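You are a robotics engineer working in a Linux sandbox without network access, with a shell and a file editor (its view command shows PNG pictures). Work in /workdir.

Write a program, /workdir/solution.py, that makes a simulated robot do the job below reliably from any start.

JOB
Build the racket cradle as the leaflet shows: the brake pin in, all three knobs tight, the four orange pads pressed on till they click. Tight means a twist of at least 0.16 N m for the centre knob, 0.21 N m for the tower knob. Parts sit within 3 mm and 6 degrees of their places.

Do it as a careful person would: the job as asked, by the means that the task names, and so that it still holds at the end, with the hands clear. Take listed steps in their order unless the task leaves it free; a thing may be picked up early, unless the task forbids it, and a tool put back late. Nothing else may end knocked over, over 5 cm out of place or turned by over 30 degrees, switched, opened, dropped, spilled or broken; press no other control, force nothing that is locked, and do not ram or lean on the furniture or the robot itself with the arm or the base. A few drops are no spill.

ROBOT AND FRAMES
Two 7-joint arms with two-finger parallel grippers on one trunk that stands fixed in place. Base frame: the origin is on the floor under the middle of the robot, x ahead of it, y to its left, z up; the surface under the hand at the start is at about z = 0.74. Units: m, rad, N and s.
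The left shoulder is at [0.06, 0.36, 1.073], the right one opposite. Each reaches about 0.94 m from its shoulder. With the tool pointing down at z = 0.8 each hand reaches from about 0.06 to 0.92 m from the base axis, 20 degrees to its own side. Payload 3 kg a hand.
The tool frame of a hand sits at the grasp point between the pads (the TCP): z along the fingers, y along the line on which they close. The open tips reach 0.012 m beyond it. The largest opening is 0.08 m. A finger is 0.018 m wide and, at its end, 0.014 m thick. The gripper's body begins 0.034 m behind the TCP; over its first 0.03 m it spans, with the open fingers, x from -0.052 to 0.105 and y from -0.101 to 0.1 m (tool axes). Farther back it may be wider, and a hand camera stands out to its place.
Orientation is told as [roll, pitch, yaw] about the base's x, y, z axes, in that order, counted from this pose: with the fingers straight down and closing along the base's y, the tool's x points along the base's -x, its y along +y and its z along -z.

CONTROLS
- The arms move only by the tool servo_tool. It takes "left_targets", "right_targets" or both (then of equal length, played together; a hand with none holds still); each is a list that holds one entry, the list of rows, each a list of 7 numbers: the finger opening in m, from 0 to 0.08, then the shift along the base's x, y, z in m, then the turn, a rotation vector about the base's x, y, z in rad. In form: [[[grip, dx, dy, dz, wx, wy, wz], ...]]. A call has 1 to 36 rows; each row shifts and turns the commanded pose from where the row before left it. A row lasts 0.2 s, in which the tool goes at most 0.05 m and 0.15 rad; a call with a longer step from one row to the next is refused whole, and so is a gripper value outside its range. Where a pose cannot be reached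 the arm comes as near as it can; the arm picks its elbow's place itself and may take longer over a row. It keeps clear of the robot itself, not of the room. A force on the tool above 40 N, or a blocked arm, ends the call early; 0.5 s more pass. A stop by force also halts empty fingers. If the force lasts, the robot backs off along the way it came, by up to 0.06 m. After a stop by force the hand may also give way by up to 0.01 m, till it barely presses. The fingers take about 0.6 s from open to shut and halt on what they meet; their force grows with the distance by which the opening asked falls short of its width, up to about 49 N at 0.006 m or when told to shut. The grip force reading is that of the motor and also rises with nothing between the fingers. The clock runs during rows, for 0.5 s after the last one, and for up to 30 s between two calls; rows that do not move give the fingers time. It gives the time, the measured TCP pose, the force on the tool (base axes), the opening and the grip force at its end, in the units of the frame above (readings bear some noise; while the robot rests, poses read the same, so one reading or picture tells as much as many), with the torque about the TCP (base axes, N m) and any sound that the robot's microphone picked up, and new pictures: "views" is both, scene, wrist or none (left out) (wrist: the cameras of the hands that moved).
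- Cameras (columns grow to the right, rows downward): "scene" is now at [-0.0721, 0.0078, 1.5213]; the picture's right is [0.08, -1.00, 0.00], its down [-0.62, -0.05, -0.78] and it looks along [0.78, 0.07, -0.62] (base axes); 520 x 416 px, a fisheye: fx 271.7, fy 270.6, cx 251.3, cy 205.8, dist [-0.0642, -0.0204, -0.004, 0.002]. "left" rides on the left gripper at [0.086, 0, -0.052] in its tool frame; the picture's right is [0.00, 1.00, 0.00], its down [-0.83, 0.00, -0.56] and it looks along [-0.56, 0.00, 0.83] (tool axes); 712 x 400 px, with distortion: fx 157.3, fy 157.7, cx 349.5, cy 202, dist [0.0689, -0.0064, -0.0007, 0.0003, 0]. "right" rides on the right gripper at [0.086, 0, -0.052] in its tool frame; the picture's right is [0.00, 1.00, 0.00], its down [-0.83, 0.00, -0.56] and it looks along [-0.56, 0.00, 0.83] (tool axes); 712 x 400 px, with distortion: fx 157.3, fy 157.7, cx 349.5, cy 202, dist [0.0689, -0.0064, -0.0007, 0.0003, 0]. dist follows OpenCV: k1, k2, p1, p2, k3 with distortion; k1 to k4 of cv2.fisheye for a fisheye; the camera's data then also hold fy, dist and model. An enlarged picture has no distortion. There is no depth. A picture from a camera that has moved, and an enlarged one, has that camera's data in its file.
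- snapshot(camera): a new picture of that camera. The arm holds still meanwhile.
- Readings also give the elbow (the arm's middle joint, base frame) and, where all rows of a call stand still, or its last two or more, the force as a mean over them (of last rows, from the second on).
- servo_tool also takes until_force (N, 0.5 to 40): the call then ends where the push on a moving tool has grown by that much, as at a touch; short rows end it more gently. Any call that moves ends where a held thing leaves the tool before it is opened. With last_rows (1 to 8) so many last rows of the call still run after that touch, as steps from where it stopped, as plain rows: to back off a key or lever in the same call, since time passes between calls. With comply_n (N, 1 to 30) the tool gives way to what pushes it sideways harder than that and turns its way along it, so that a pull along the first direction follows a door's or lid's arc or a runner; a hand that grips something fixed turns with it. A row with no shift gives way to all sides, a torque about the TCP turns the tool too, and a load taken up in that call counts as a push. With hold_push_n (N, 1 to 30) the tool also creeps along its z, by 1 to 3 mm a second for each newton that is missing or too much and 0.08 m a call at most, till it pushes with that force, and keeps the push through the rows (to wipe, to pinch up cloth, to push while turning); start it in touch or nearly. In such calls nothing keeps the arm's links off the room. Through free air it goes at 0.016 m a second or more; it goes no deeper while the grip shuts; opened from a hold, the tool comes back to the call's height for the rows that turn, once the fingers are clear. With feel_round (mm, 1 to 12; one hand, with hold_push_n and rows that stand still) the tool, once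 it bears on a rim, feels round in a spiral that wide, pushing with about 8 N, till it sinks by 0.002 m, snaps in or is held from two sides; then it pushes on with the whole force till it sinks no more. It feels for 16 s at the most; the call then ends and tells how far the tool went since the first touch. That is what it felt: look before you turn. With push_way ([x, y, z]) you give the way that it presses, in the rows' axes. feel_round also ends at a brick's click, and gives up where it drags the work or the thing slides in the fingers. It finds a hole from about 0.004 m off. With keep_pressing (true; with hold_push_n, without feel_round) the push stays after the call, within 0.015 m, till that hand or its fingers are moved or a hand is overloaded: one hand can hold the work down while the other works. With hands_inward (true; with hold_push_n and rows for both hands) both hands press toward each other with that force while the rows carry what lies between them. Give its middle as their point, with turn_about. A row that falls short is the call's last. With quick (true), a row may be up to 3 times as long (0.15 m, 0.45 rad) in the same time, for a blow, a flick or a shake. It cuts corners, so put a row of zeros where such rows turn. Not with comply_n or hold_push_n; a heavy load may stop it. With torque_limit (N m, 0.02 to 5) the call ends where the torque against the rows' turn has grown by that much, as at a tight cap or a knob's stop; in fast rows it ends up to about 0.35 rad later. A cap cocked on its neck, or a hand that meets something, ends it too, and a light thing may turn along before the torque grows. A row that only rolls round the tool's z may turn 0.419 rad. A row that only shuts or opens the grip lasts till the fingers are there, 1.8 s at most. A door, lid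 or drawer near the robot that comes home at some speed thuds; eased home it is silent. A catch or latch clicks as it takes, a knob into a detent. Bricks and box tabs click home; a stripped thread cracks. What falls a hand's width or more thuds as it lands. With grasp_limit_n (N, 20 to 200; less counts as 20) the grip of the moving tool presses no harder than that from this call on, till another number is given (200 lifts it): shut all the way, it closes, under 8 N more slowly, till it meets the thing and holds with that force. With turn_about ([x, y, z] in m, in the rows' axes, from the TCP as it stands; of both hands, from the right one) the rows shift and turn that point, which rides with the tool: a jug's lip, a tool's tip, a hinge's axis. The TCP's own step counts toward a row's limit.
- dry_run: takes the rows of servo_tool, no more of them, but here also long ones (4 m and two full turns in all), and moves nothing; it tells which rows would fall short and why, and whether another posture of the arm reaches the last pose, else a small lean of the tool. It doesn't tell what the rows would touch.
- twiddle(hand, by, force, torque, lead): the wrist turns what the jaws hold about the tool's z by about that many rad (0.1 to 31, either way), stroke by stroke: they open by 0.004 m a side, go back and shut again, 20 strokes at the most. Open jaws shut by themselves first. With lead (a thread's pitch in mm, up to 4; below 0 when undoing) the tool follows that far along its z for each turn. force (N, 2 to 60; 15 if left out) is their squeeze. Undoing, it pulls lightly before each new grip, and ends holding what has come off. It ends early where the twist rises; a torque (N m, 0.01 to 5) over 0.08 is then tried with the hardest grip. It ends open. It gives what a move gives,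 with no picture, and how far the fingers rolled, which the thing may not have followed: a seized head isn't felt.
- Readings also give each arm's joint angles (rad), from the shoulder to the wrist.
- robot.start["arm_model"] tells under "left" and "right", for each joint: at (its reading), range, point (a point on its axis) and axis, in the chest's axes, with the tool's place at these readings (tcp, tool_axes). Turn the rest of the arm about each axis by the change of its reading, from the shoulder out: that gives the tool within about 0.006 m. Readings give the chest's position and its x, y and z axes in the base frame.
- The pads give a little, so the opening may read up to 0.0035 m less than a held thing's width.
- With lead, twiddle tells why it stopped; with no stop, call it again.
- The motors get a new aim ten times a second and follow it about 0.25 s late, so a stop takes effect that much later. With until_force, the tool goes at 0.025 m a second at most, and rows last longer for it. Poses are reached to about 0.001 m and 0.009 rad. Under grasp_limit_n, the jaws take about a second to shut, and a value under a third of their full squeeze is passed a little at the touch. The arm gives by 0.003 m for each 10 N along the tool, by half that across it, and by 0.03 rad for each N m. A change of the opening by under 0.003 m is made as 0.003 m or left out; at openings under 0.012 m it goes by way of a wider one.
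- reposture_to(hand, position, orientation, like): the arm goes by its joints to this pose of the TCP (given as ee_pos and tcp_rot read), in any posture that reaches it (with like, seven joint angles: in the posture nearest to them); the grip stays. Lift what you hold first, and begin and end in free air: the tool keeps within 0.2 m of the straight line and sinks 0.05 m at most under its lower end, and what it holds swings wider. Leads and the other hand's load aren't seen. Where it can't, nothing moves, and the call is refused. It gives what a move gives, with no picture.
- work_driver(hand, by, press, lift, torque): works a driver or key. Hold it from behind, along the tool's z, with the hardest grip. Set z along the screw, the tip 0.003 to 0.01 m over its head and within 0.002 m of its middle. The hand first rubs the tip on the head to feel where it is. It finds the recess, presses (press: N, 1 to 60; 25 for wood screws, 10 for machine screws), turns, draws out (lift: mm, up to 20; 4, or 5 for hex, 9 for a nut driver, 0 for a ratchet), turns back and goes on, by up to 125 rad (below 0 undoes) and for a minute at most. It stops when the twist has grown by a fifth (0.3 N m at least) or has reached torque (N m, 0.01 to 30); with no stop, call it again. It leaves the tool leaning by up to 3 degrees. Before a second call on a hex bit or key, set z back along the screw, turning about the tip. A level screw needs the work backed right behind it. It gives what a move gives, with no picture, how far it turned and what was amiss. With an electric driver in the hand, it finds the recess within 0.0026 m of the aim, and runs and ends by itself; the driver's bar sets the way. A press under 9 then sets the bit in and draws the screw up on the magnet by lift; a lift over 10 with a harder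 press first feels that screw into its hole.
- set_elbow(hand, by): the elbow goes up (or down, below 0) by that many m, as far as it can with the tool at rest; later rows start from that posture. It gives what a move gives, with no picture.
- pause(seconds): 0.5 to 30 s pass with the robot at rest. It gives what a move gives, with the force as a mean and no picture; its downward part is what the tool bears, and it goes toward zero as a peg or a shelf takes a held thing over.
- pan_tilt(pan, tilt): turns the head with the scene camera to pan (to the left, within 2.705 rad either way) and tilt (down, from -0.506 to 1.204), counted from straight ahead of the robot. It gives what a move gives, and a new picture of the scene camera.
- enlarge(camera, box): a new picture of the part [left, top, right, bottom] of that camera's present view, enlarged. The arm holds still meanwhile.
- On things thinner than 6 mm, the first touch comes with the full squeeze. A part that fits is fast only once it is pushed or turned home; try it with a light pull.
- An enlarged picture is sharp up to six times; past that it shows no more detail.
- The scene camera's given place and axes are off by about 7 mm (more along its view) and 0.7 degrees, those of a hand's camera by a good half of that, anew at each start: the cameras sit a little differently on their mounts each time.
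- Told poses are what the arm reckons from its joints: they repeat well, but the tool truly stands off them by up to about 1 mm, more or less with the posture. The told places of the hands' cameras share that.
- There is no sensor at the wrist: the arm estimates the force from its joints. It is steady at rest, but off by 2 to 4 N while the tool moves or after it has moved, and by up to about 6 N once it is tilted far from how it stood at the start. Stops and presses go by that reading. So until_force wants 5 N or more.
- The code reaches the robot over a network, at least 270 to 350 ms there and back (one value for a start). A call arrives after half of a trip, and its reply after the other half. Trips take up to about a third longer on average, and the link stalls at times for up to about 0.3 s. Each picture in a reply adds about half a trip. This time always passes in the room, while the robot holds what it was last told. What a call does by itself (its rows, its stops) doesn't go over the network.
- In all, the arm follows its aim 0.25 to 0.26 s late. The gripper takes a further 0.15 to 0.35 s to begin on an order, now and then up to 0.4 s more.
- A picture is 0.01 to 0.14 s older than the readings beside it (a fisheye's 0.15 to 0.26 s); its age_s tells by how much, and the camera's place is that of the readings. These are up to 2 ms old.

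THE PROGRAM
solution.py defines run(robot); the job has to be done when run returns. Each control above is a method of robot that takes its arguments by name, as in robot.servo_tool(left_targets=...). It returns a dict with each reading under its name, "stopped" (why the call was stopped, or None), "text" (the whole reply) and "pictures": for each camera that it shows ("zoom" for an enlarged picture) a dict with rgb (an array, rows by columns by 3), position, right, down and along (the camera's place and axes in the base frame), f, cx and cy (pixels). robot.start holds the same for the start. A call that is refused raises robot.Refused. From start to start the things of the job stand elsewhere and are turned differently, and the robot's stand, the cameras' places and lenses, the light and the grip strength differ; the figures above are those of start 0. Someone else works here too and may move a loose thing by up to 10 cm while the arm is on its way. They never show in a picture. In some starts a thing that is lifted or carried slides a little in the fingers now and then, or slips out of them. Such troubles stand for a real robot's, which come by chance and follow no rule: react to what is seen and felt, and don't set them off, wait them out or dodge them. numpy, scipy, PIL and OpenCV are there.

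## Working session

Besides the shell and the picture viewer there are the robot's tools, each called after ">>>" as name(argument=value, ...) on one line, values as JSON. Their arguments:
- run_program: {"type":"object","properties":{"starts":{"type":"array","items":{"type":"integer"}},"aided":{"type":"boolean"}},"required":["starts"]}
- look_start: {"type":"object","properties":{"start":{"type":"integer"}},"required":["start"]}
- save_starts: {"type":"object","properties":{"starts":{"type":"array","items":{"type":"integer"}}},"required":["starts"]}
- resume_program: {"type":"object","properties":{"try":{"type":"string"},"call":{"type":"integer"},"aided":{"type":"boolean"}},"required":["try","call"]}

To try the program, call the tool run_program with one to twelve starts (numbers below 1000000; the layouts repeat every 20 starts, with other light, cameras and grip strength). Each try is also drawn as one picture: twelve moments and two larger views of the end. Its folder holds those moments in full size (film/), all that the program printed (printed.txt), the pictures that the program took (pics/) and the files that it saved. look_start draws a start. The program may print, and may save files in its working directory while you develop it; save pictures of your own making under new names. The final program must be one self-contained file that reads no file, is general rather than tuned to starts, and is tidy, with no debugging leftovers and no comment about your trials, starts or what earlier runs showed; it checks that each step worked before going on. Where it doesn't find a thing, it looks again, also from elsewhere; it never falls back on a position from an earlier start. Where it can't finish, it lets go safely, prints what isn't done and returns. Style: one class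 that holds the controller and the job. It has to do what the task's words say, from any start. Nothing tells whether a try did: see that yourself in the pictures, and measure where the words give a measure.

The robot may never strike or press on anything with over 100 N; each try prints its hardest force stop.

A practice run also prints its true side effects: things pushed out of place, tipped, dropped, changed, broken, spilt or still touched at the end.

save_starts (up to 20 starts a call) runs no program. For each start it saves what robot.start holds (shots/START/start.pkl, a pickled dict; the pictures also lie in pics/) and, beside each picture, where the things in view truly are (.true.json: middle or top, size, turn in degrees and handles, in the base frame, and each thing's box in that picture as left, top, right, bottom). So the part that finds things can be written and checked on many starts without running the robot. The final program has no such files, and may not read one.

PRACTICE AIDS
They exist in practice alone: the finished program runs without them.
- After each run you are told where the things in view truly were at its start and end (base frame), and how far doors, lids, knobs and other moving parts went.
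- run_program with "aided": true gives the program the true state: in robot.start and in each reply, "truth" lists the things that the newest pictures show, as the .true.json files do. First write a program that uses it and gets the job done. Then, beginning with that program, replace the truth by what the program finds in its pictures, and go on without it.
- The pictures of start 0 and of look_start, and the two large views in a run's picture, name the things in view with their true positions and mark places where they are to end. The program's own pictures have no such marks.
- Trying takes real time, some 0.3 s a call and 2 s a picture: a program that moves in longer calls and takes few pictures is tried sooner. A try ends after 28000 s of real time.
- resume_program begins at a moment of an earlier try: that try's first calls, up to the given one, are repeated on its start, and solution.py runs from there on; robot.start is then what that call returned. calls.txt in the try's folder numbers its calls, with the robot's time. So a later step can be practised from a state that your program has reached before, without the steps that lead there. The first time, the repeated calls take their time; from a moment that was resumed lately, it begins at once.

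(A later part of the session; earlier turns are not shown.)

```bash
cd /workdir; sed -n 850,1162p src/f_job.py
```

```text
    def aim_at(self, hand, carrier, point, hover):
        """Measures the carrier with the hand as it will stand over the point, but drawn aside so that the point shows.

        Where the held part hides the carrier, its last measurement has to do.
        """
        ground, points = self.ground(10), self.outline_points(hand)
        back, aside = unit(cross(hover[:3, 1], UP)), unit(hover[:3, 1] * (1, 1, 0))
        screens = [Record(shape=hand_shape(self.width(hand)), pose=np.eye(4)), copied(hand.held, pose=hand.grasp)]
        options = []
        for by, side, up in itertools.product((65, 30, 0, -40), (0, -45, 45, -90, 90), (15, 60)):
            pose = shifted(hover, by * back + side * aside + up * UP)
            pose = shifted(pose, np.clip(10 + overlap(ground, apply(pose, points)), 0, 100) * UP)
            view = Record(**vars(hand.lens), pose=pose @ hand.camera,
                          screens=[copied(screen, pose=pose @ screen.pose) for screen in screens])
            shown = apply(carrier.pose, visible_edges(view, carrier, self.things)[:, :3])
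            way = unit(point - view.pose[:3, 3])
            worth = np.exp(-norm(shown - point) / 40).sum() * (way @ view.pose[:3, 2] > 0.78) * way[2] ** 2
            options.append((-worth / (1 + norm((pose - hover)[:3, 3]) / 150), pose))
        pose = next((pose for _, pose in sorted(options, key=lambda option: option[0])
                     if self.reaches(hand, pose, ground)), hover)
        for _ in range(2):
            try:
                self.travel(hand, pose)
            except RuntimeError:
                hand.barred += [hover] if hand.held else []
                raise
            before, view = carrier.pose, self.picture(hand, point - 15 * UP, 110 if carrier is self.base else 60)
            if self.track(view, carrier) or len(visible_edges(view, carrier, self.things)) < 20:
                return
            self.find_cradle()
            change = carrier.pose @ inverse(before)
            pose, point = change @ pose, apply(change, point)

    def height_over(self, part):
        """Looks at a part on its rod and tells how far it stands above its seat; None if it isn't there.

        A part that seems to stand high is also seen from the other side.
        """
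        hand, seat, heights = self.busy or self.hand_near(centre(part)), part.carrier.pose @ part.seat, []
        others, entry, middle = self.without(part), FITS[part.kind].entry, apply(seat, part.shape.middle)
        outward = unit((seat[:3, 3] - centre(self.base) - (1, 0, 0)) * (1, 1, 0))
        tips, tilt = ((0, -0.05, -0.1), 0.04) if part.kind in TIPPING else ((0,), 0.02)
        for side in (cross(UP, outward), -cross(UP, outward), outward):
            view = self.look(hand, middle, 130 * UP + 85 * side, max(part.shape.radius + 25, 60))
            self.track(view, part.carrier)
            seat = part.carrier.pose @ part.seat
            trials = [copied(part, pose=shifted(turned(seat, tip * seat[:3, 1], middle * (1, 1, 0) + seat[2, 3] * UP), up * UP))
                      for tip in tips for up in np.arange(0, entry + 4, 2.0)]
            trials.sort(key=lambda trial: -edge_support(view, trial, others, 2.0)[0])
            for trial in trials[:3]:
                refine([view], trial, [0.8, 0.8, 3, tilt, tilt, 0.3 if is_round(part.kind) else 0.06],
                       reaches_for(view, trial, 2.5), others)
            best = max(trials[:3], key=lambda trial: rate([view], trial, others))
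            if best.score > SURE and norm((best.pose - seat)[:2, 3]) < 3:
                heights.append(centre(best)[2] - middle[2])
                part.pose = shifted(best.pose, (max(0, np.mean(heights)) - heights[-1]) * UP)
                if len(heights) == 2 or heights[0] < FITS[part.kind].short + 2:
                    break
        return np.mean(heights) if heights else None

    def from_above(self, point, opening, sweep=(0,), line=np.zeros(3), tilts=(0,)):
        """A hand and a pose at a point in which it has room, also when turned by the angles of the sweep.

        The fingers close along the line, if one is given and room allows.
        """
        ground, roomy, outer, options = self.ground(2), self.ground(6), hand_points(opening), []
        for hand, yaw, tilt in itertools.product(self.hands, np.arange(24) * np.pi / 12, tilts):
            tools = np.array([frame(point, tool_axes(yaw + angle, tilt)) for angle in sweep])
            points = np.vstack([apply(tool, outer) for tool in tools])
            rise = max(0, overlap(ground, points) + 1)
            cost = rise + max(0, overlap(roomy, points)) / 20 + self.effort(hand, tools).max() + 6 * abs(tilt)
            options.append((cost + 2 * abs(tools[0, :3, 0] @ line) + (hand is not self.busy), rise, hand, tools))
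        for cost, rise, hand, tools in sorted(options, key=lambda option: option[0]):
            if cost < 20 and all(self.reaches(hand, tool, ground) for tool in tools):
                return hand, shifted(tools[0], rise * UP)
        raise RuntimeError('no hand has room there')

    def press(self, top, opening, force):
        """Presses on the top of a part with the fingertips; a far-stretched arm gives a long way before it bears down."""
        hand, tool = self.from_above(top + 14 * UP, opening, tilts=(0, 0.25, -0.25, 0.5, -0.5))
        hand.opening = opening
        self.travel(hand, shifted(tool, (35 if opening else 12) * UP))
        self.feel_down(hand, shifted(tool, UP), step=4)
        self.feel_down(hand, shifted(tool, -36 * UP), force=force, step=1.1)
        self.lift(hand, 40)

    def tighten(self, knob, height):
        """Runs a knob down its thread, in strokes that keep the fingers clear of its neighbours; tells whether it got tight.

        Where the cradle gives way, the hand circles round the knob in a stroke; the next one begins on that circle's middle.
        """
        opening, across = 2 * knob.shape.corners[:, 0].max() + 15, knob.carrier.pose[:3, 1] * (knob.carrier is not self.base)
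        hand, tool = self.from_above(apply(knob.pose, (0, 0, 16)) - height * UP, opening, np.linspace(0, -STROKE, 5), across)
        hand.opening, chord = opening, (np.eye(3) - rot(0, 0, -STROKE))[:2, :2]
        self.travel(hand, shifted(tool, (height + 25) * UP))
        if any(self.feel_down(hand, shifted(tool, (height + up) * UP), step=step) > 4 for up, step in ((10, 4), (0, 2.5))):
            self.lift(hand, 25)
            return False
        for count in range(1, 36):
            start = self.tool(hand)
            text = self.call('twiddle', hand=hand.name, by=STROKE, force=25, torque=TIGHT, lead=PITCH)['text']
            hand.opening = max(opening, self.width(hand))
            if 'torque asked for' in text or 'hold nothing' in text:
                break
            miss = np.r_[np.linalg.solve(chord, (self.tool(hand) - start)[:2, 3]) + (start - tool)[:2, 3], 0]
            tool = shifted(tool, unit(miss) * np.clip(norm(miss) - 1.2, 0, 5))
            goal = shifted(tool, max(0, height - count * PITCH * STROKE / (2 * np.pi)) * UP)
            if self.play(hand, poses_between(self.tool(hand), goal), until_force=9)['stopped']:
                break
        self.jaws(hand, opening)
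        self.lift(hand, 25)
        return 'torque asked for' in text

    # The job

    def fetch(self, kind, carrier, seat):
        """Gets a part of the kind into a hand, held so that it can go to its seat."""
        slack, short = FITS[kind].slack, FITS[kind].short
        for _ in range(10):
            seats = shifted(carrier.pose @ seat, short * UP) @ likenesses(kind)
            self.search(kind)
            parts = self.sure(kind)
            parts = [part for part in parts if norm(centre(part) - seats[0, :3, 3]) < part.shape.radius + 25] or parts
            plans = [self.plan(part, seats, slack) for part in parts]
            index = min(range(len(parts)), key=lambda i: plans[i].cost if plans[i] else BLOCKED + lean(parts[i].pose))
            part = self.inspect(plans[index].hand if plans[index] else self.hand_near(centre(parts[index])), parts[index])
            if plan := part and self.plan(part, seats, slack):
                self.take(part, plan)
                return plan
            if part:
                self.rearrange(part, seats)
        raise RuntimeError(f'the {kind} could not be brought to hand')

    def rearrange(self, part, seats):
        """Brings a part that can't go straight to its seat to a better place, or else puts a neighbour out of its way."""
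        def onward(there):
            cost = 2 * self.cost_of(there, seats, self.without(part))
            return min(cost, 12) if lean(there.pose) < lean(part.pose) - 0.8 else cost

        if plan := self.stopover(part, onward):
            self.put_down(part, plan)
        elif plan := part.kind == 'bar' and self.haul(part, seats):
            self.drag(part, plan)
        elif not (any(self.put_aside(thing, centre(part)) for thing in (*self.hindrances(part), part)) or self.coax(part)):
            raise RuntimeError(f'no way is found to take the {part.kind}')

    def put_aside(self, part, shunned):
        """Moves a loose part away from a point, to where it can be taken later; tells whether there was a way to."""
        plan = self.stopover(part, self.access, shunned)
        if plan:
            part = self.inspect(plan.hand, part)
            plan = part and self.stopover(part, self.access, shunned)
        if plan:
            self.put_down(part, plan)
        return bool(plan)

    def clear_site(self):
        """Moves those loose parts aside that the bar would come down on, or that the cradle would shut in as it grows."""
        bar = next(thing for thing in self.foreseen(len(STEPS)) if thing.kind == 'bar')
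        for part in self.loose():
            if part.kind == 'bar' or part.score < SURE or norm(centre(part) - centre(self.base)) > 320 + part.shape.radius:
                continue
            struck = not bar.carrier and overlap(widened(height_map([part]), 12), apply(bar.pose, bar.shape.skin)) > -4
            later = self.access(part)
            if struck or later > 2.5 and later > 1 + self.cost_of(part, part.pose[None], self.without(*self.loose())):
                self.put_aside(part, centre(self.base))

    def place_base(self):
        """Slides the base, if need be, to where all of the cradle will be within reach."""
        for _ in range(3):
            self.find_cradle()
            plan = self.base_shift()
            if not plan:
                return
            self.attempt(self.drag, self.base, plan)

    def mount(self, kind, carrier, upright):
        """Puts a part on its seat, given in the frame of the thing that carries it, unless one is there; then secures it."""
        self.find_cradle()
        part = next((thing for thing in self.without(*self.cradle) if thing.carrier), None)
        if not part:
            self.clear_site()
            if kind == 'pin':
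                self.turn_bar()
            plan, self.clicks = self.fetch(kind, carrier, upright), 0
            part = self.insert(plan.hand, carrier, inverse(carrier.pose) @ shifted(plan.seat, -FITS[kind].short * UP))
        self.cradle.append(self.secure(part, upright))

    def secure(self, part, upright):
        """Checks that a part sits on its seat, and presses or screws it home as its kind needs."""
        kind, tight = part.kind, False
        for attempt in range(6):
            height = self.height_over(part)
            if height is None:
                self.find_cradle()
                height = self.height_over(part)
            if height is None:
                part.carrier = None
                self.forget(part)
                raise RuntimeError(f'the {kind} is not on its seat')
            fast = tight if kind in KNOBS else self.clicks > 0 or kind != 'pad'
            if fast and height < (3 if kind in TIPPING else 2.2 + 0.4 * attempt):
                return part
            if height > FITS[kind].entry - 3 or attempt == 5:
                break
            if kind in KNOBS:
                tight = self.tighten(part, max(height, 0))
                self.flatten(part)
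                self.find_cradle()
            else:
                point, opening = PRESSES[kind]
                top = apply(part.carrier.pose @ upright, point) + height * UP
                self.press(top, opening, min(39, 27 + 6 * attempt if kind == 'pad' else 12 + 5 * attempt))
        if height < 4.5:
            self.doubts.append(f'{kind} (it is on, but was not felt or heard to go home)')
            return part
        part.carrier, part.score = None, 1.0
        raise RuntimeError(f'the {kind} is stuck above its seat')

    def turn_bar(self):
        """Turns the bar on its spindle, if need be, until its hole stands over the socket for the pin."""
        bar, = self.of('bar')
        for _ in range(3):
            place = turned(bar.pose, -self.askew(bar) * UP, centre(bar))
            plan = abs(self.askew(bar)) > 0.025 and self.plan(bar, place[None], 1)
            if not plan:
                return
            self.drag(bar, plan)
            self.find_cradle()

    def square_up(self):
        """Turns the bar back in line with the base, by a tower knob, where it has crept round in the pin's play."""
        bar, = self.of('bar')
        for _ in range(3):
            self.find_cradle()
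            angle, pivot = -self.askew(bar), bar.pose[:3, 3]
            if not 0.01 < abs(angle) < 0.1:
                return
            knob = min(self.of('tower knob'), key=lambda part: norm((centre(part) - (480, 0, 0))[:2]))
            hand, tool = self.from_above(apply(knob.pose, 18 * Z), 47, line=bar.pose[:3, 1])
            hand.opening = 47
            self.travel(hand, shifted(tool, 30 * UP))
            if self.feel_down(hand, tool, step=3) < 3:
                self.jaws(hand, 0, grasp_limit_n=20)
                goal = turned(self.tool(hand), (angle + 0.002 * np.sign(angle)) * UP, pivot)
                self.play(hand, poses_between(self.tool(hand), goal, 1.5), until_force=15)
                self.jaws(hand, 47, grasp_limit_n=200)
            self.lift(hand, 30)

    def flatten(self, knob):
        """Notes that what lies under a tightened knob lies flat."""
        for thing in self.things:
            if thing.kind in TIPPING and thing.carrier and norm((thing.pose - knob.pose)[:2, 3]) < 10:
                thing.pose = thing.carrier.pose @ thing.seat

    def recover(self):
        """Puts what a hand still holds back where it was taken, or else on a free spot."""
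        for hand in self.hands:
            part = hand.held
            if not part:
                continue
            ground = self.ground(2)
            places = [hand.source] + [place for pose in (hand.source, self.tool(hand) @ hand.grasp)
                                      for place in self.free_places(part, pose[:3, :3])]
            for place in places:
                tool = shifted(place @ inverse(hand.grasp), 6 * UP)
                if (hand.held and apply(place, part.shape.corners)[:, 2].min() < TABLE + 16
                        and overlap(ground, apply(tool, self.outline_points(hand))) < 0 and self.reaches(hand, tool, ground)):
                    try:
                        self.travel(hand, shifted(tool, 35 * UP))
                        self.set_down(hand, place)
                    except RuntimeError as setback:
                        print(f'{part.kind}: {setback}')
            if hand.held:
                self.feel_down(hand, frame(self.tool(hand)[:3, 3] * (1, 1, 0) + TABLE * UP, self.tool(hand)[:3, :3]))
                self.let_go(hand)

    def insist(self, action, *arguments):
        """Carries out an action; after a setback, empties the hands and begins it afresh."""
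        self.left.barred, self.right.barred = [], []
        for _ in range(8):
            try:
                self.recover()
                return action(*arguments)
            except (RuntimeError, self.robot.Refused) as setback:
                print(f'Setback: {setback}.')
        raise LookupError('there were too many setbacks')

    def attempt(self, action, *arguments):
        """Carries out an action; if it fails, says why."""
        try:
            action(*arguments)
        except Exception as trouble:
            print(f'Broke off: {trouble}.')

    def assemble(self):
        self.insist(self.survey)
        self.insist(self.place_base)
        for kind, carrier, seat in STEPS[len(self.cradle):]:
            self.insist(self.mount, kind, self.cradle[carrier], seat)
        self.square_up()

    def build(self):
        self.attempt(self.assemble)
        if self.busy:
            self.attempt(self.insist, lambda: self.park(self.busy))
        undone = self.doubts + [kind for kind, _, _ in STEPS[max(1, len(self.cradle)):]]
        print(f'Not done: {", ".join(undone)}.' if undone else 'The cradle is built.')


def run(robot):
    CradleBuilder(robot).build()
```

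```bash
cd /workdir; cat src/a_geometry.py src/b_models.py
```

```text
"""Builds the racket cradle with two arms, guided by the cameras on the hands.

Every part has a small solid model. A part is found by matching the model's outline and edges to a
picture, gripped where the hand has room both at the part and at its place, measured again in the
fingers, lowered under force control and checked in a last picture.

Lengths are in mm, angles in rad, and a pose is a 4 x 4 matrix in the robot's base frame.
"""
import contextlib
import itertools
from types import SimpleNamespace as Record

import cv2
import numpy as np
from scipy.spatial.transform import Rotation

cv2.setNumThreads(1)

# ---------------------------------------------------------------------------------------- geometry

TABLE = 740.0
UP = np.array([0.0, 0.0, 1.0])
FINGERS_DOWN = np.diag([-1.0, 1.0, -1.0])
HALF_TURN = np.pi
QUARTER_TURN = np.pi / 2


def norm(v):
    return np.linalg.norm(v, axis=-1)


def unit(v):
    return v / np.maximum(norm(v), 1e-9)[..., None]


def cross(a, b):
    return a[..., [1, 2, 0]] * b[..., [2, 0, 1]] - a[..., [2, 0, 1]] * b[..., [1, 2, 0]]


def rot(*vector):
    """The rotation matrix of a rotation vector."""
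    return cv2.Rodrigues(np.array(vector, float))[0]


def rotvec(matrix):
    return Rotation.from_matrix(matrix).as_rotvec()


def swing(a, b):
    """The shortest rotation vector that takes direction a to direction b."""
    axis = cross(a, b)
    return unit(axis) * np.arctan2(norm(axis), a @ b)


def frame(place=(0, 0, 0), axes=np.eye(3)):
    pose = np.eye(4)
    pose[:3, :3], pose[:3, 3] = axes, place
    return pose


def inverse(pose):
    return frame(-pose[:3, 3] @ pose[:3, :3], pose[:3, :3].T)


def apply(pose, points):
    return np.asarray(points, float) @ pose[:3, :3].T + pose[:3, 3]


def shifted(pose, by):
    return frame(pose[:3, 3] + by, pose[:3, :3])


def turned(pose, vector, about):
    matrix = rot(*vector)
    return frame(about + matrix @ (pose[:3, 3] - about), matrix @ pose[:3, :3])


def downward(line):
    """The direction square to a line that points down the most."""
    return unit(line * line[2] - UP)


def lean(pose):
    """The angle between the pose's z axis and the vertical."""
    return np.arccos(np.clip(pose[2, 2], -1, 1))


def heading(pose):
    return np.arctan2(pose[1, 0], pose[0, 0])


def circle(radius, at=(0, 0), count=32):
    """A polygon that lies as much inside the circle as outside."""
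    angle = np.arange(count) * 2 * np.pi / count
    return np.c_[np.cos(angle), np.sin(angle)] * np.reshape(radius, (-1, 1)) * (1 + 3.3 / count ** 2) + at


def prism(colour, foot, z0, z1, head=None, edges='fhs', pitch=3.0):
    """A solid between two outlines, with samples of its foot's, head's and sides' edges.

    A sample holds its point, its direction, the normals of its two faces and whether these blend.
    """
    count = len(foot)
    smooth = count > 12
    low = np.c_[foot, np.full(count, z0)]
    high = np.c_[foot if head is None else head, np.full(count, z1)]
    sides = unit(cross(np.roll(low, -1, 0) - low, high - low))
    lines = []
    for ring, cap, letter in ((low, -UP, 'f'), (high, UP, 'h')):
        if letter in edges:
            lines += zip(ring, np.roll(ring, -1, 0), sides, [cap] * count, [0] * count)
    if 's' in edges:
        lines += zip(low, high, sides, np.roll(sides, 1, 0), [smooth] * count)
    samples = [np.r_[a + share * (b - a), unit(b - a), one, other, blend] for a, b, one, other, blend in lines
               for share in shares(norm(b - a) / pitch)]
    rings = [low + share * (high - low) for share in np.linspace(0, 1, int(np.ceil((z1 - z0) / 6)) + 1)]
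    skin = [a + share * (b - a) for ring in rings for a, b in zip(ring, np.roll(ring, -1, 0))
            for share in np.arange(0, 1, 5 / max(norm(b - a), 5))]
    return Record(colour=colour, corners=np.r_[low, high], normals=np.r_[sides, [-UP, UP]], skin=np.array(skin),
                  offsets=np.r_[(sides * low).sum(1), -z0, z1], edges=np.reshape(samples, (-1, 13)), smooth=smooth)


def shares(count):
    count = max(1, round(count))
    return (np.arange(count) + 0.5) / count


def box(colour, x, y, z, **options):
    return prism(colour, np.array([[x[0], y[0]], [x[1], y[0]], [x[1], y[1]], [x[0], y[1]]], float), *z, **options)


def column(colour, radius, z0, z1, at=(0, 0), tip=None, **options):
    count = 32 if radius > 7 else 20
    return prism(colour, circle(radius, at, count), z0, z1, circle(tip or radius, at, count), **options)


def rim(radius, z, at=(0, 0), facing=1, count=20):
    """Edge samples of a hole's mouth or of a ring drawn on a face."""
    angle = np.arange(count) * 2 * np.pi / count
    c, s, zero = np.cos(angle), np.sin(angle), np.zeros(count)
    return np.c_[at[0] + radius * c, at[1] + radius * s, zero + z, -s, c, zero,
                 np.tile(facing * UP, (count, 2)), zero]


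def inside(solids, points, margin=0.0):
    result = np.zeros(len(points), bool)
    for solid in solids:
        result |= (points @ solid.normals.T - solid.offsets).max(1) < margin
    return result


def hidden(solids, points, eye, margin=-0.3):
    """Tells which points lie behind one of the solids when seen from the eye."""
    result = np.zeros(len(points), bool)
    for solid in solids:
        room = solid.offsets + margin - points @ solid.normals.T
        rate = (eye - points) @ solid.normals.T
        way = room / np.where(np.abs(rate) < 1e-9, 1e-9, rate)
        result |= np.where(rate < 0, way, 0).max(1) < np.where(rate >= 0, way, 1).min(1)
    return result


def body(solids, rims=(), colour=None, **facts):
    """Joins solids into one shape, leaving out the edges that are buried or lie flush in a face."""
    edges = np.vstack([np.zeros((0, 13))] + [solid.edges for solid in solids if not solid.smooth])
    one, other = edges[:, 6:9] * 0.2, edges[:, 9:12] * 0.2
    filled = sum(inside(solids, edges[:, :3] + i * one + j * other).astype(int) for i in (-1, 1) for j in (-1, 1))
    square = np.abs((one * other).sum(1)) < 0.01
    edges = np.vstack([edges[~(square & (filled % 2 == 0))], *(s.edges for s in solids if s.smooth), *rims])
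    corners = np.vstack([solid.corners for solid in solids])
    skin = np.vstack([solid.skin for solid in solids])
    skin = skin[np.unique(np.round(skin / 2.5), axis=0, return_index=True)[1]]
    middle = (corners.min(0) + corners.max(0)) / 2
    area = max(cv2.contourArea(cv2.convexHull(solid.corners[:, :2].astype(np.float32))) for solid in solids
               if colour in (None, solid.colour)) * (3 if colour == 'blue' else 1)
    return Record(solids=solids, edges=edges, corners=corners, skin=skin, middle=middle, colour=colour, area=area,
                  radius=norm(corners - middle).max(), **facts)


def centre(thing):
    return apply(thing.pose, thing.shape.middle)


# ------------------------------------------------------------------------------------------ models

UPRIGHT = np.eye(3)
UPSIDE_DOWN = rot(HALF_TURN, 0, 0)
ON_SIDE = rot(QUARTER_TURN, 0, 0)
ON_END = rot(0, QUARTER_TURN, 0)


def base_shape():
    solids = [box('green', (-100, 100), (-60, 60), (0, 21.5), edges='hs', pitch=8),
              column('green', 23.6, 21.5, 40, edges='h'),
              box('yellow', (42, 68), (-13, 13), (21.5, 47), edges='hs'),
              column('metal', 8, 40, 58.7, edges='s'), column('metal', 8, 58.7, 60, tip=6.7, edges='f'),
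              column('metal', 4, 60, 78, edges='s', pitch=1.5), column('metal', 4, 78, 79, tip=3, edges='h')]
    return body(solids, [rim(4.7, 47, (55, 0))], colour='green', count=1, rests=[(UPRIGHT, 2 * np.pi)])


def ring_shape():
    return body([column('white', 23, 0, 9)], [rim(8.55, 9), rim(8.55, 0, facing=-1)], colour='white', count=1,
                rests=[(UPRIGHT, 0), (ON_SIDE, HALF_TURN)])


def bar_shape():
    solids = [box('grey', (-180, 180), (-22.5, 22.5), (0, 12), edges='hs', pitch=8)]
    for side in (-1, 1):
        for x, radius, top, chamfer in ((160, 4, 101, 1), (138, 3, 84, 1.4)):
            solids += [column('metal', radius, 12, top - chamfer, (side * x, 0), edges='s'),
                       column('metal', radius, top - chamfer, top, (side * x, 0), radius - chamfer, edges='h')]
    return body(solids, [rim(8.6, 12), rim(4.9, 12, (55, 0)), rim(4.9, 12, (-55, 0))], colour='grey', count=1,
                rests=[(UPRIGHT, HALF_TURN), (ON_SIDE, 2 * np.pi)])


def pin_shape():
    solids = [column('metal', 2.45, 0, 1.5, tip=4, edges='f'), column('metal', 4, 1.5, 39, edges='fs', pitch=2),
              column('yellow', 9, 39, 57, pitch=2)]
    leaning = [(rot(angle, 0, 0), 2 * np.pi) for angle in (0.4, 0.7, 1.0, QUARTER_TURN)]
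    return body(solids, colour='yellow', count=1, rests=[(UPRIGHT, 0), *leaning, (UPSIDE_DOWN, 0)])


def knob_shape(colour, radius, count):
    radii = radius - 1.2 * np.maximum(np.cos(np.arange(64) * np.pi / 4), 0) ** 1.5
    outline = circle(radii, count=64)
    solids = [column(colour, 0.6 * radius, 0, 4, edges='f'), prism(colour, outline, 4, 16.8, edges='f'),
              prism(colour, outline, 16.8, 18, circle(radii - 0.8, count=64), edges='fh')]
    return body(solids, [rim(5.7, 18, count=32), rim(4.05, 18, count=32), rim(4.05, 0, facing=-1)], colour=colour,
                count=count, rests=[(UPRIGHT, np.pi / 4), (UPSIDE_DOWN, np.pi / 4), (ON_SIDE, 2 * np.pi)])


def block_shape():
    rims = [rim(4.7, z, (x, 0), facing) for x in (-11, 11) for z, facing in ((50, 1), (0, -1))]
    return body([box('green', (-23, 23), (-16, 16), (0, 50))], rims, colour='green', count=2,
                rests=[(UPRIGHT, HALF_TURN), (ON_SIDE, HALF_TURN), (ON_END, HALF_TURN)])


def arm_shape():
    leg = np.array([(-10, 20), (-55.4, 92.5), (-64.2, 99.3), (-75.2, 94.4), (-76.2, 84.5), (-34, 20)])
    solids = [box('blue', (-34, 14), (-20, 20), (0, 10), pitch=2.5)]
    for side in (-1, 1):
        at = (-66.4, side * 88.5)
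        solids += [prism('blue', (leg * (1, side))[::side], 0, 10, edges='fh', pitch=5),
                   column('metal', 5.9, 10, 40.6, at, edges='hs'), column('metal', 3.4, 40.6, 54.6, at, edges='s'),
                   column('metal', 3.4, 54.6, 56, at, 2.1, edges='h')]
    rims = [rim(radius, z, (x, 0), facing) for radius, x in ((4.5, 0), (3.5, -22)) for z, facing in ((10, 1), (0, -1))]
    return body(solids, rims, colour='blue', count=2,
                rests=[(UPRIGHT, 2 * np.pi), (rot(0, 2.6, 0), 2 * np.pi), (rot(0, -1.65, 0), 2 * np.pi)])


def support_shape():
    solids = [box('black', (-55, 14), (-13, 13), (0, 12)), box('black', (-54.5, -46), (-8.6, 8.6), (12, 53.5)),
              box('metal', (-46, -44.2), (-8, 8), (35.3, 51.6))]
    rims = [rim(radius, z, (x, 0), facing) for radius, x in ((4.5, 0), (3.5, -22)) for z, facing in ((12, 1), (0, -1))]
    rests = [UPRIGHT, ON_SIDE, ON_SIDE.T, ON_END.T, rot(0, 2.52, 0)]
    return body(solids, rims, colour='black', count=2, rests=[(rest, 2 * np.pi) for rest in rests])


def pad_shape():
    solids = [column('orange', 12, 0, 8, pitch=2), column('orange', 12, 8, 13, tip=8.5, edges='s', pitch=2),
              column('orange', 8.5, 13, 18, tip=12, edges='s', pitch=2), column('orange', 12, 18, 26, edges='fs', pitch=2),
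              column('orange', 12, 26, 27, tip=11, edges='fh')]
    return body(solids, [rim(3.9, 0, facing=-1, count=32)], colour='orange', count=4,
                rests=[(UPRIGHT, 0), (UPSIDE_DOWN, 0), (ON_SIDE, 2 * np.pi)])


def tray_shape(half, *extras):
    solids = [box('wood', (-154, 154), (-half, half), (0, 8), edges='h', pitch=10), *extras]
    solids += [box('wood', x, (-half, half), (0, 12), edges='h', pitch=10) for x in ((-160, -154), (154, 160))]
    return body(solids, colour='wood', count=1, rests=[(UPRIGHT, 0)])


def leaflet_shape():
    """The leaflet stands like a tent; its ridge runs along y."""
    foot = np.array([(0, -210), (200, -210), (200, 210), (0, 210)], float)
    tent = prism('paper', foot, 0, 280, foot * (0.01, 1) + (99, 0), edges='fs', pitch=12)
    return body([tent], colour='paper', count=1, rests=[])


def hand_shape(opening):
    """The fingers and the lower end of the palm, in the tool frame."""
    def patch(x, y0, y1, side=1, out=0):
        return (np.array([(-x, y0), (x, y0), (x, y1), (-x, y1)]) + (0, out))[::side] * (1, side)

    solids = [prism('hand', patch(31, -102, 102), -60, -36, patch(21, -101, 101), edges='')]
    for side in (-1, 1):
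        finger = side, opening / 2
        solids += [prism('hand', patch(9, 0, 14.2, *finger), -7, 10, edges=''),
                   prism('hand', patch(10.5, 9, 26.5, *finger), -25, -7, patch(9, 6, 14.2, *finger), edges=''),
                   prism('hand', patch(10.5, 9, 26.5, *finger), -37, -25, edges='')]
    return Record(solids=solids, middle=np.zeros(3), radius=1000.0)


SHAPES = {'base': base_shape(), 'left tray': tray_shape(110), 'leaflet': leaflet_shape(), 'bar': bar_shape(),
          'right tray': tray_shape(105, box('wood', (99, 125), (-78, -52), (8, 38))),
          'arm': arm_shape(), 'block': block_shape(), 'support': support_shape(), 'ring': ring_shape(),
          'centre knob': knob_shape('red', 19, 1), 'tower knob': knob_shape('black', 16, 2),
          'pad': pad_shape(), 'pin': pin_shape()}
TRAYS = ('left tray', 'right tray')
FIXTURES = ('base', 'leaflet', *TRAYS)
PARTS = ('bar', 'arm', 'block', 'centre knob', 'pad', 'tower knob', 'support', 'ring', 'pin')


def thing_of(kind, pose):
    return Record(kind=kind, shape=SHAPES[kind], pose=pose, carrier=None, seat=None, score=0.0)


def copied(thing, **changes):
    return Record(**{**vars(thing), **changes})
```

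```bash
cd /workdir; cat src/c_edges.py src/e_reach.py
```

```text
# ------------------------------------------------------------------------------------ edge fitting

def view_of(picture, told, mount):
    """A picture with its camera's told pose, corrected by the error found for the camera's mount."""
    rgb = np.asarray(picture['rgb'])
    tones = cv2.GaussianBlur(np.sqrt(rgb.astype(np.float32) + 4), (0, 0), 0.8)
    grain = float(np.median(norm(tones[::3, 1::3][:, :-1] - tones[::3, ::3][:, :tones[:, 1::3].shape[1] - 1])))
    return Record(rgb=rgb, tones=tones, faint=max(0.1, 2.2 * grain), told=told, pose=told @ mount, screens=[],
                  f=picture['f'], axis=np.array([picture['cx'], picture['cy']]), size=np.array(rgb.shape[1::-1]))


def project(view, points):
    local = (points - view.pose[:3, 3]) @ view.pose[:3, :3]
    return local[..., :2] / np.maximum(local[..., 2:], 5) * view.f + view.axis


def in_picture(view, pixels, border=0):
    return ((pixels >= border) & (pixels < view.size - border)).all(-1)


def sight(view, pixels):
    """The directions in which the pixels look."""
    flat = (np.asarray(pixels, float) - view.axis) / view.f
    return unit(np.concatenate([flat, np.ones(flat.shape[:-1] + (1,))], -1) @ view.pose[:3, :3].T)


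def on_level(view, pixels, z):
    """Where the pixels' lines of sight meet the level plane at height z."""
    way = sight(view, pixels)
    return view.pose[:3, 3] + way * ((z - view.pose[2, 3]) / np.minimum(way[..., 2:], -0.05))


def pixel_size(view, point):
    return norm(point - view.pose[:3, 3]) * (unit(point - view.pose[:3, 3]) @ view.pose[:3, 2]) / view.f


def facing_edges(shape, eye):
    """The edge samples of a shape that show from a point in its own frame."""
    edges = shape.edges
    way = unit(eye - edges[:, :3])
    one, other = (way * edges[:, 6:9]).sum(1), (way * edges[:, 9:12]).sum(1)
    edges = edges[np.where(edges[:, 12] > 0, one * other < 0, np.maximum(one, other) > 0.1)]
    return edges[~hidden(shape.solids, edges[:, :3], eye)]


def visible_edges(view, thing, screens=()):
    """The edge samples of a thing that show in the view, in the thing's own frame."""
    eye = view.pose[:3, 3]
    edges = facing_edges(thing.shape, apply(inverse(thing.pose), eye))
    edges = edges[in_picture(view, project(view, apply(thing.pose, edges[:, :3])), 4)]
    for screen in (*view.screens, *screens):
        to_thing, to_screen = centre(thing) - eye, centre(screen) - eye
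        spread = thing.shape.radius / norm(to_thing) + screen.shape.radius / norm(to_screen)
        if screen is not thing and len(edges) and norm(unit(to_thing) - unit(to_screen)) < 1.3 * spread:
            back = inverse(screen.pose)
            edges = edges[~hidden(screen.shape.solids, apply(back @ thing.pose, edges[:, :3]), apply(back, eye))]
    return edges


def sample(image, pixels):
    return cv2.remap(image, pixels.astype(np.float32), None, cv2.INTER_LINEAR, borderMode=cv2.BORDER_REPLICATE)


def projected_edges(view, pose, edges):
    """Edge samples as points in the room and as pixels, with the picture's directions along and across them."""
    points = apply(pose, edges[:, :3])
    pixels = project(view, points)
    along = unit(project(view, points + 0.1 * edges[:, 3:6] @ pose[:3, :3].T) - pixels)
    return points, pixels, along, along[:, ::-1] * (-1, 1)


def match_edges(view, pose, edges, reach):
    """Looks across each edge sample for the picture's edge, up to reach pixels away."""
    points, pixels, along, across = projected_edges(view, pose, edges)
    steps = np.arange(-reach - 1, reach + 1.01, 0.5)
    lines = pixels[:, None] + steps[:, None] * across[:, None]
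    rows = [sample(view.tones, lines + side * along[:, None]) for side in (-1.5, 0, 1.5)]
    mean = sum(rows) / 3
    slope = norm(mean[:, 2:] - mean[:, :-2])
    peak = (slope[:, 1:-1] > slope[:, :-2]) & (slope[:, 1:-1] >= slope[:, 2:])
    strength = np.maximum(slope[:, 1:-1] - norm(rows[2] - rows[0])[:, 2:-2] * 0.6, 0) * peak
    steps = steps[2:-2]
    best = (np.minimum(strength, 1.2) * np.exp(-(steps / reach) ** 2)).argmax(1)
    before, at, after = (slope[np.arange(len(best)), best + i] for i in range(3))
    miss = steps[best] + np.clip(0.25 * (before - after) / np.minimum(before - 2 * at + after, -1e-6), -0.5, 0.5)
    weight = np.clip(strength[np.arange(len(best)), best] / view.faint - 0.5, 0, 2) / 2
    return Record(points=points, pixels=pixels, across=across, miss=miss, weight=weight)


def edge_support(view, thing, screens=(), slack=1.2):
    """How many of a thing's edge samples the picture bears out, and how many should show."""
    edges = visible_edges(view, thing, screens)
    if len(edges) < 8:
        return 0.0, max(len(edges), 1)
    match = match_edges(view, thing.pose, edges, round(2 * slack))
    return float((np.minimum(2 * match.weight, 1) * np.exp(-(match.miss / slack) ** 2 / 2)).sum()), len(edges)


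def pull(view, match, about, reach):
    """Weighted equations that move a thing's edges onto those of the picture: a shift and a turn about a point."""
    axes = view.pose[:3, :3]
    depth = (match.points - view.pose[:3, 3]) @ axes[:, 2]
    flat = (match.pixels - view.axis) / view.f
    slope = np.c_[match.across, -(match.across * flat).sum(1)] @ axes.T * (view.f / depth)[:, None]
    weight = match.weight / (1 + (match.miss / max(0.5, reach / 3)) ** 2)
    weight = np.sqrt(weight * 60 / (60 + weight.sum())) / max(0.4, reach / 4)
    return np.c_[slope, cross(match.points - about, slope)] * weight[:, None], match.miss * weight


def refine(views, thing, doubt, reaches, screens=(), axes=np.eye(3), pivot=None):
    """Fits a thing's pose to the edges in the views.

    doubt holds how far the present pose may be off: three shifts and three turns about the pivot, along the given axes.
    """
    prior = np.kron(np.eye(2), axes.T) / np.array(doubt, float)[:, None]
    moved = np.zeros(6)
    for index, reach in enumerate(reaches):
        if index % 3 == 0:
            samples = [(view, visible_edges(view, thing, screens)) for view in views]
        about = centre(thing) if pivot is None else pivot
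        parts = [pull(view, match_edges(view, thing.pose, edges, reach), about, reach)
                 for view, edges in samples if len(edges)]
        step = np.linalg.lstsq(np.vstack([prior] + [a for a, _ in parts]),
                               np.concatenate([-prior @ moved] + [b for _, b in parts]), rcond=None)[0]
        thing.pose = shifted(turned(thing.pose, step[3:], about), step[:3])
        moved += step


def slide(view, thing, span, screens=()):
    """Shifts a thing on the level, by up to span mm, to where its edges meet most of the picture's."""
    edges = visible_edges(view, thing, screens)
    if len(edges) < 8:
        return
    points, _, _, across = projected_edges(view, thing.pose, edges[::len(edges) // 250 + 1])
    ticks = np.linspace(-span, span, 25)
    shifts = np.stack(np.meshgrid(ticks, ticks, 0), -1).reshape(-1, 3)
    gap = np.clip(span / 16 / pixel_size(view, centre(thing)), 1, 12)
    soft, pixels = cv2.GaussianBlur(view.tones, (0, 0), 0.6 * gap), project(view, points + shifts[:, None])
    steps = [norm(sample(soft, pixels + gap * way) - sample(soft, pixels - gap * way))
             for way in (across, across[:, ::-1] * (-1, 1))]
    thing.pose = shifted(thing.pose, shifts[np.sqrt(np.clip(steps[0] - 0.7 * steps[1], 0, 1.5)).sum(1).argmax()])


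def reaches_for(view, thing, doubt):
    """Search widths in pixels that narrow down from a doubt in mm."""
    widest = np.clip(doubt / pixel_size(view, centre(thing)), 3, 24)
    return [int(round(reach)) for reach in np.geomspace(widest, 2, 6)]


def sighting(view, thing, things):
    """The picture's edges that belong to a thing, found while the camera's pose is still uncertain; or None."""
    seen, others = copied(thing), [other for other in things if other is not thing]
    slide(view, seen, 16, others)
    refine([view], seen, [3, 3, 4, 0.02, 0.02, 0.05], reaches_for(view, seen, 2.5), others)
    edges = visible_edges(view, seen, others)
    if len(edges) < 40 or edge_support(view, seen, others)[0] < 0.55 * len(edges):
        return None
    match = match_edges(view, seen.pose, edges, 2)
    return Record(view=view, thing=thing, spots=edges[:, :3], across=match.across, weight=match.weight,
                  found=match.pixels + match.miss[:, None] * match.across)


def fit_mount(sightings, things, mount):
    """Fits the camera's place on its hand, and the level places of the things, to sightings from all round."""
    doubt = np.r_[[5] * 3, [0.006] * 3, [30, 30, 0.05, 1e-3, 1e-3, 1] * len(things)]
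    moved = np.r_[mount[:3, 3], rotvec(mount[:3, :3]), np.zeros(6 * len(things))]
    for reach in (60, 30, 15, 8, 5, 4, 4):
        rows, misses = [np.diag(1 / doubt)], [-moved / doubt]
        for seen in sightings:
            view, first = seen.view, 6 + 6 * [thing is seen.thing for thing in things].index(True)
            view.pose = view.told @ mount
            seen.points = apply(seen.thing.pose, seen.spots)
            seen.pixels = project(view, seen.points)
            seen.miss = ((seen.found - seen.pixels) * seen.across).sum(1)
            slopes, miss = pull(view, seen, centre(seen.thing), reach)
            row = np.zeros((len(miss), len(doubt)))
            row[:, first:first + 6] = slopes
            row[:, :6] = -pull(view, seen, view.pose[:3, 3], reach)[0] @ np.kron(np.eye(2), view.pose[:3, :3])
            rows.append(row * max(1, reach / 4))
            misses.append(miss * max(1, reach / 4))
        step = np.linalg.lstsq(np.vstack(rows), np.concatenate(misses), rcond=None)[0]
        moved += step
        mount = mount @ frame(step[:3], rot(*step[3:6]))
        for thing, part in zip(things, step[6:].reshape(-1, 6)):
            thing.pose = shifted(turned(thing.pose, part[3:], centre(thing)), part[:3])
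    return mount


# ----------------------------------------------------------------------------- reach and clearance

CELL = 2.0
MAP_CORNER = np.array([-300.0, -900.0])
MAP_SIZE = (800, 950)
BLOCKED = 3000.0


def arm_chain(model, start):
    chest = frame(np.array(start['chest position']) * 1000, np.array(start['chest axes']).T)
    axes = unit(np.array(model['axis']) @ chest[:3, :3].T)
    skew = np.cross(np.eye(3), axes[:, None])
    tool = frame(np.array(model['tcp']) * 1000, Rotation.from_matrix(np.array(model['tool_axes']).T).as_matrix())
    return Record(zero=np.array(model['at']), limits=np.array(model['range']), axes=axes, skew=skew,
                  square=skew @ skew, points=apply(chest, np.array(model['point']) * 1000), tool=chest @ tool)


def forward(chain, joints):
    """The tool's pose, and a point on each joint's axis with its direction."""
    angles = (joints - chain.zero)[:, None, None]
    turns = np.eye(3) + np.sin(angles) * chain.skew + (1 - np.cos(angles)) * chain.square
    matrix, shift, points, axes = np.eye(3), np.zeros(3), np.zeros((7, 3)), np.zeros((7, 3))
    for i in range(7):
        points[i], axes[i] = matrix @ chain.points[i] + shift, matrix @ chain.axes[i]
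        matrix = matrix @ turns[i]
        shift = points[i] - matrix @ chain.points[i]
    return frame(shift, matrix) @ chain.tool, points, axes


def posture_of(chain, joints):
    tool, points, axes = forward(chain, joints)
    return Record(joints=joints, tool=tool, points=points, axes=axes)


def solve(chain, joints, pose, spare, free=np.ones(7)):
    """The posture that reaches a pose with the least motion of the free joints, or None if it is near a limit."""
    for _ in range(12):
        posture = posture_of(chain, joints)
        turn = pose[:3, :3] @ posture.tool[:3, :3].T
        miss = np.r_[(pose - posture.tool)[:3, 3] / 1000, (turn - turn.T)[[2, 0, 1], [1, 2, 0]] / 2]
        if np.abs(miss).max() < 1e-3:
            room = np.ptp(chain.limits, axis=1) / 2 - np.abs(joints - chain.limits.mean(1))
            return posture if min(room.min(), joints[3] - 0.55) > spare else None
        slopes = np.hstack([cross(posture.axes, posture.tool[:3, 3] - posture.points) / 1000, posture.axes]) * free[:, None]
        step = slopes @ np.linalg.solve(slopes.T @ slopes + 1e-4 * np.eye(6), miss)
        joints = joints + step / max(1, np.abs(step).max() / 0.5)
    return None


def elbow_up(chain, pose, spare=0.12):
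    """The posture that reaches a pose with the elbow straight above the line from shoulder to wrist, or None."""
    way = pose[:3, 3] - 207 * pose[:3, 2] - chain.points[1]
    bearing, middle = np.arctan2(way[1], way[0]), chain.limits[6].mean()
    roll = (np.arctan2(-pose[0, 1], pose[1, 1]) - bearing) * np.sign(chain.axes[6, 2])
    roll = (roll - middle + np.pi) % (2 * np.pi) - np.pi + middle
    guess = np.array([bearing * np.sign(chain.axes[0, 2]), 0.2, 0, 2, 0, 1, roll])
    return solve(chain, guess, pose, spare, np.arange(7) != 2)


def follow(chain, joints, poses):
    """The postures in which the arm goes through the poses by itself, or None if it can't."""
    postures = []
    for pose in poses:
        postures.append(solve(chain, postures[-1].joints if postures else joints, pose, 0.02))
        if not postures[-1]:
            return None
    return postures


def poses_between(start, end, step=48.0, turn=0.145):
    shift, spin = (end - start)[:3, 3], rotvec(end[:3, :3] @ start[:3, :3].T)
    count = max(1, int(np.ceil(max(norm(shift) / step, norm(spin) / turn))))
    return [frame(start[:3, 3] + share * shift, rot(*share * spin) @ start[:3, :3])
            for share in np.arange(1, count + 1) / count]


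def raised(pose, level):
    return shifted(pose, max(0, level - pose[2, 3]) * UP)


def tool_axes(yaw, tilt=0.0):
    """The tool turned about the vertical; a positive tilt lowers its camera and lifts its fingers."""
    return rot(0, 0, yaw) @ rot(0, -tilt, 0) @ FINGERS_DOWN


def slant(tools):
    return np.arccos(np.clip(-tools[..., 2, 2], -1, 1))


def stretch(chain, tools):
    """The distance from the shoulder to the wrist."""
    to_flange = tools[..., :3, 3] - 207 * tools[..., :3, 2] - chain.points[1]
    along = (to_flange * tools[..., :3, 2]).sum(-1)
    return np.hypot(along, np.sqrt(np.maximum(norm(to_flange) ** 2 - along ** 2, 0)) - 88)


def box_points(x, y, z, pitch=7.0):
    """Points all over the faces of a box."""
    low, high = np.transpose([x, y, z])
    ticks = [np.linspace(a, b, int(np.ceil((b - a) / pitch)) + 1) for a, b in zip(low, high)]
    points = np.stack(np.meshgrid(*ticks), -1).reshape(-1, 3)
    return points[((points == low) | (points == high)).any(1)]


PALM = np.vstack([box_points((-21, 21), (-102, 102), (-43, -36)), box_points((-31, 31), (-102, 102), (-100, -58), 11),
                  box_points((-54, -34), (-19, 19), (-84, -45), 10), box_points((30, 90), (-10, 10), (-80, -60), 10),
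                  box_points((76, 108), (-14, 14), (-76, -45), 9), box_points((-45, 45), (-45, 45), (-170, -105), 22)])
FINGER = np.vstack([box_points((-9, 9), (0, 14.2), (-7, 12), 5), box_points((-10, 10), (6, 20.5), (-17, -16), 5),
                    box_points((-10.5, 10.5), (9, 26.5), (-26, -25), 6)])
HAND_CORNERS = np.vstack([box_points((-31, 31), (-102, 102), (-100, -36), 110), box_points((80, 108), (-14, 14), (-76, -45), 40)])
BALL = 58 * np.vstack([np.c_[circle(np.cos(dip), count=count), np.full(count, -np.sin(dip))]
                       for dip, count in ((0, 24), (0.68, 20), (0.98, 14), (1.25, 8), (QUARTER_TURN, 1))])


def hand_points(*openings):
    return np.vstack([PALM] + [(FINGER + (0, opening / 2, 0)) * (1, side, 1) for opening in openings for side in (-1, 1)])


def link_points(posture):
    """Points on the underside and the flanks of the arm; the elbow is broad, and the forearm bows toward the robot's middle."""
    upper_arm, elbow, wrist, flange = posture.points[[2, 3, 5, 6]]
    inward = posture.axes[5] * posture.axes[0, 2]
    middles = [upper_arm] + [flange - back * posture.tool[:3, 2] for back in (15, 80, 135)]
    middles += [wrist + share * (elbow - wrist) + bow * inward
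                for share, bow in ((0, 0), (0, 75), (0.18, 70), (0.36, 40), (0.5, 0), (0.75, 0), (1, 0))]
    middles += [elbow + side * posture.axes[3] for side in (-55, 55)]
    return (np.array(middles)[:, None] + BALL).reshape(-1, 3)


def height_map(things):
    """The height of the highest surface over each cell of the table."""
    ground = np.full(MAP_SIZE, TABLE, np.float32)
    for thing in things:
        for solid in thing.shape.solids:
            corners = apply(thing.pose, solid.corners)
            cells = np.clip((corners[:, :2] - MAP_CORNER) / CELL, 0, np.array(MAP_SIZE) - 2)
            low, high = cells.min(0).astype(int), cells.max(0).astype(int) + 2
            mask = cv2.fillConvexPoly(np.zeros(high - low, np.uint8),
                                      cv2.convexHull(((cells - low)[:, ::-1] * 8).astype(np.int32)), 1, cv2.LINE_8, 3)
            spots = (np.argwhere(mask) + low) * CELL + MAP_CORNER - thing.pose[:2, 3]
            normals = solid.normals @ thing.pose[:3, :3].T
            roof = normals[:, 2] > 0.2
            tops = thing.pose[2, 3] + ((solid.offsets[roof] - spots @ normals[roof, :2].T) / normals[roof, 2]).min(1)
            window = ground[low[0]:high[0], low[1]:high[1]]
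            window[mask > 0] = np.maximum(window[mask > 0], np.minimum(tops, corners[:, 2].max()))
    return ground


def widened(ground, margin):
    size = 2 * round(margin / CELL) + 1
    return cv2.dilate(ground, np.ones((size, size), np.uint8))


def under(ground, points):
    cells = np.clip(np.rint((points[:, :2] - MAP_CORNER) / CELL).astype(int), 0, np.array(MAP_SIZE) - 1)
    return ground[cells[:, 0], cells[:, 1]]


def overlap(ground, points):
    """How far the points would have to rise to be clear of everything under them."""
    return float((under(ground, points) - points[:, 2]).max())


def alike(one, other):
    """Tells whether two poses are turned much the same way, and stand about above one another."""
    return norm((one - other)[:2, 3]) < 30 and np.abs(one - other)[:3, :3].max() < 0.25


# ---------------------------------------------------------------------------------- grips and seats

X, Y, Z = np.eye(3)

# The leaflet's steps in their order: the part, the number of the step whose part carries it, and its seat on that.
STEPS = [('base', None, None), ('ring', 0, frame(40 * Z)), ('bar', 0, frame(49 * Z)), ('pin', 0, frame((55, 0, 22))),
         ('centre knob', 0, frame(61 * Z))]
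STEPS += [(kind, 2, frame(axes=rot(0, 0, yaw)) @ frame((x, 0, z)))
          for kind, x, z in (('block', 149, 12), ('arm', 160, 62), ('support', 160, 72), ('tower knob', 160, 84))
          for yaw in (0, HALF_TURN)]
STEPS += [('pad', arm, frame((-66.4, y, 40.6))) for arm in (7, 8) for y in (-88.5, 88.5)]

# Where a part can be held, best first: the point, the line on which the fingers close (None: any diameter), the width.
HOLDS = {'ring': [((0, 0, 4.5), None, 46)],
         'bar': [((0, 0, 6), Y, 45), ((-25, 0, 6), Y, 45), ((25, 0, 6), Y, 45)],
         'pin': [((0, 0, z), None, 18) for z in (49, 53, 44)] + [((0, 0, z), None, 8) for z in (24, 16)],
         'centre knob': [((0, 0, 12), None, 38)],
         'tower knob': [((0, 0, 12), None, 32)],
         'block': [((0, 0, z), axis, width) for z in (47, 25, 3) for axis, width in ((Y, 32), (X, 46))]
         + [((0, 0, 25), Z, 50)],
         'arm': [((-10, 0, 5), X, 48), ((3, 0, 5), Y, 40)],
         'support': [((-10, 0, 6), Y, 26), ((0, 0, 6), Y, 26), ((-50, 0, 42), Y, 17), ((-20.5, 0, 6), X, 69),
                     ((-20.5, 0, 12), X, 69), ((-11, 0, 6), Z, 12)],
         'pad': [((0, 0, 16), None, 24), ((0, 0, 20), None, 24)]}
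# Further holds that only serve to move a part about on the table.
SPARE_HOLDS = {'pin': [((0, 0, 28.5), Z, 57), ((0, 0, 8), None, 8)], 'pad': [((0, 0, 13.5), Z, 27)],
               'arm': [((10, 0, 4), Y, 40)] + [((-66.4, side * 88.5, 28), None, 12) for side in (-1, 1)],
               'ring': [((0, 0, 4.5), Z, 9)], 'centre knob': [((0, 0, 9), Z, 18)], 'tower knob': [((0, 0, 9), Z, 18)]}
BOSS_HOLDS = [((0, 0, 40), None, 47)]
ROD_HOLDS = [((side * 149.5, 0, 70), X, 29) for side in (-1, 1)]

# Heights above its seat: where a part meets its rod, below which it is surely on, where it stops short of the seat
# until it is screwed or pressed on; and how much sooner than that it may be let go, to slide down by itself.
FITS = {kind: Record(entry=entry, on=on, short=short, slack=slack) for kind, (entry, on, short, slack) in {
    'ring': (39, 14, 0, 3), 'bar': (30, 6, 0, 1), 'pin': (39, 19, 0, 15), 'centre knob': (18, 12, 6, 3),
    'block': (89, 25, 0, 14), 'arm': (39, 15, 0, 4), 'support': (29, 8.5, 0, 6), 'tower knob': (17, 12.5, 7, 3),
    'pad': (15.5, 8, 3, 3)}.items()}
# Where the fingertips press a part home, and how wide they stand open to straddle its rods.
PRESSES = {'ring': ((0, 0, 9), 25), 'bar': ((0, 0, 12), 25), 'pin': ((0, 0, 57), 0), 'block': ((0, 0, 50), 21),
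           'arm': ((-11, 0, 10), 22), 'support': ((-11, 0, 12), 18), 'pad': ((0, 0, 27), 0)}
# These overhang the block, and may tip forward on their rods until the tower knob clamps them.
TIPPING = ('arm', 'support')
KNOBS = ('centre knob', 'tower knob')
SOFT = ('pad',)


def is_round(kind):
    return HOLDS[kind][0][1] is None


def likenesses(kind):
    """The turns that leave a part looking the same."""
    count = 24 if is_round(kind) else 2 if kind in ('bar', 'block') else 1
    turns = [frame(axes=rot(0, 0, 2 * np.pi * i / count)) for i in range(count)]
    if kind in ('ring', 'block'):
        turns += [turned(turn, (HALF_TURN, 0, 0), SHAPES[kind].middle) for turn in turns]
    return np.array(turns)


def all_holds(kind):
    return HOLDS[kind] + SPARE_HOLDS.get(kind, [])


def grips_of(part, holds, ground):
    """The tool poses in which the hand has room to take the part from above, each with a cost."""
    own = height_map([part])
    maps = [(extra, gap, np.maximum(widened(ground, margin), widened(own, 2)), widened(ground, margin))
            for extra, gap, margin in ((0, 7, 5), (0.6, 5, 2), (1.6, 3.2, 2))]
    grips = []
    for rank, (point, axis, width) in enumerate(holds):
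        if axis is not None:
            lines = [part.pose[:3, :3] @ axis]
        elif 0.25 < lean(part.pose) < HALF_TURN - 0.25:
            lines = [unit(cross(part.pose[:3, 2], UP))]
        else:
            lines = [part.pose[:3, :3] @ rot(0, 0, np.pi * i / 12) @ X for i in range(12)]
        hands = {gap: (hand_points(min(80, width + 2 * gap)), hand_points(width)[len(PALM):]) for _, gap, *_ in maps}
        for line in [side * line for line in lines if abs(line[2]) < 0.3 for side in (-1, 1)]:
            down = downward(line)
            square = np.arctan2(cross(down, -part.pose[:3, 2]) @ line, -down @ part.pose[:3, 2])
            for tilt in (square if abs(square) < 0.8 else 0, *np.outer((-1, 1), (0.2, 0.4, 0.55, 0.7, 0.82)).ravel()):
                along = rot(*tilt * line) @ down
                tool = frame(apply(part.pose, point), np.column_stack([cross(line, along), line, along]))
                for extra, gap, with_part, without in maps:
                    opened, shut = hands[gap]
                    rise = max(0, 1.2 + max(overlap(with_part, apply(tool, opened)), overlap(without, apply(tool, shut))))
                    if rise < 9.6 * np.cos(tilt) + 8 * abs(np.sin(tilt)):
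                        grips.append(Record(tool=shifted(tool, rise * UP), width=width, point=np.array(point, float),
                                            opening=min(80, width + 2 * gap),
                                            cost=0.25 * rank + extra + 0.04 * rise + 1.5 * abs(tilt)))
                        break
    return grips
```

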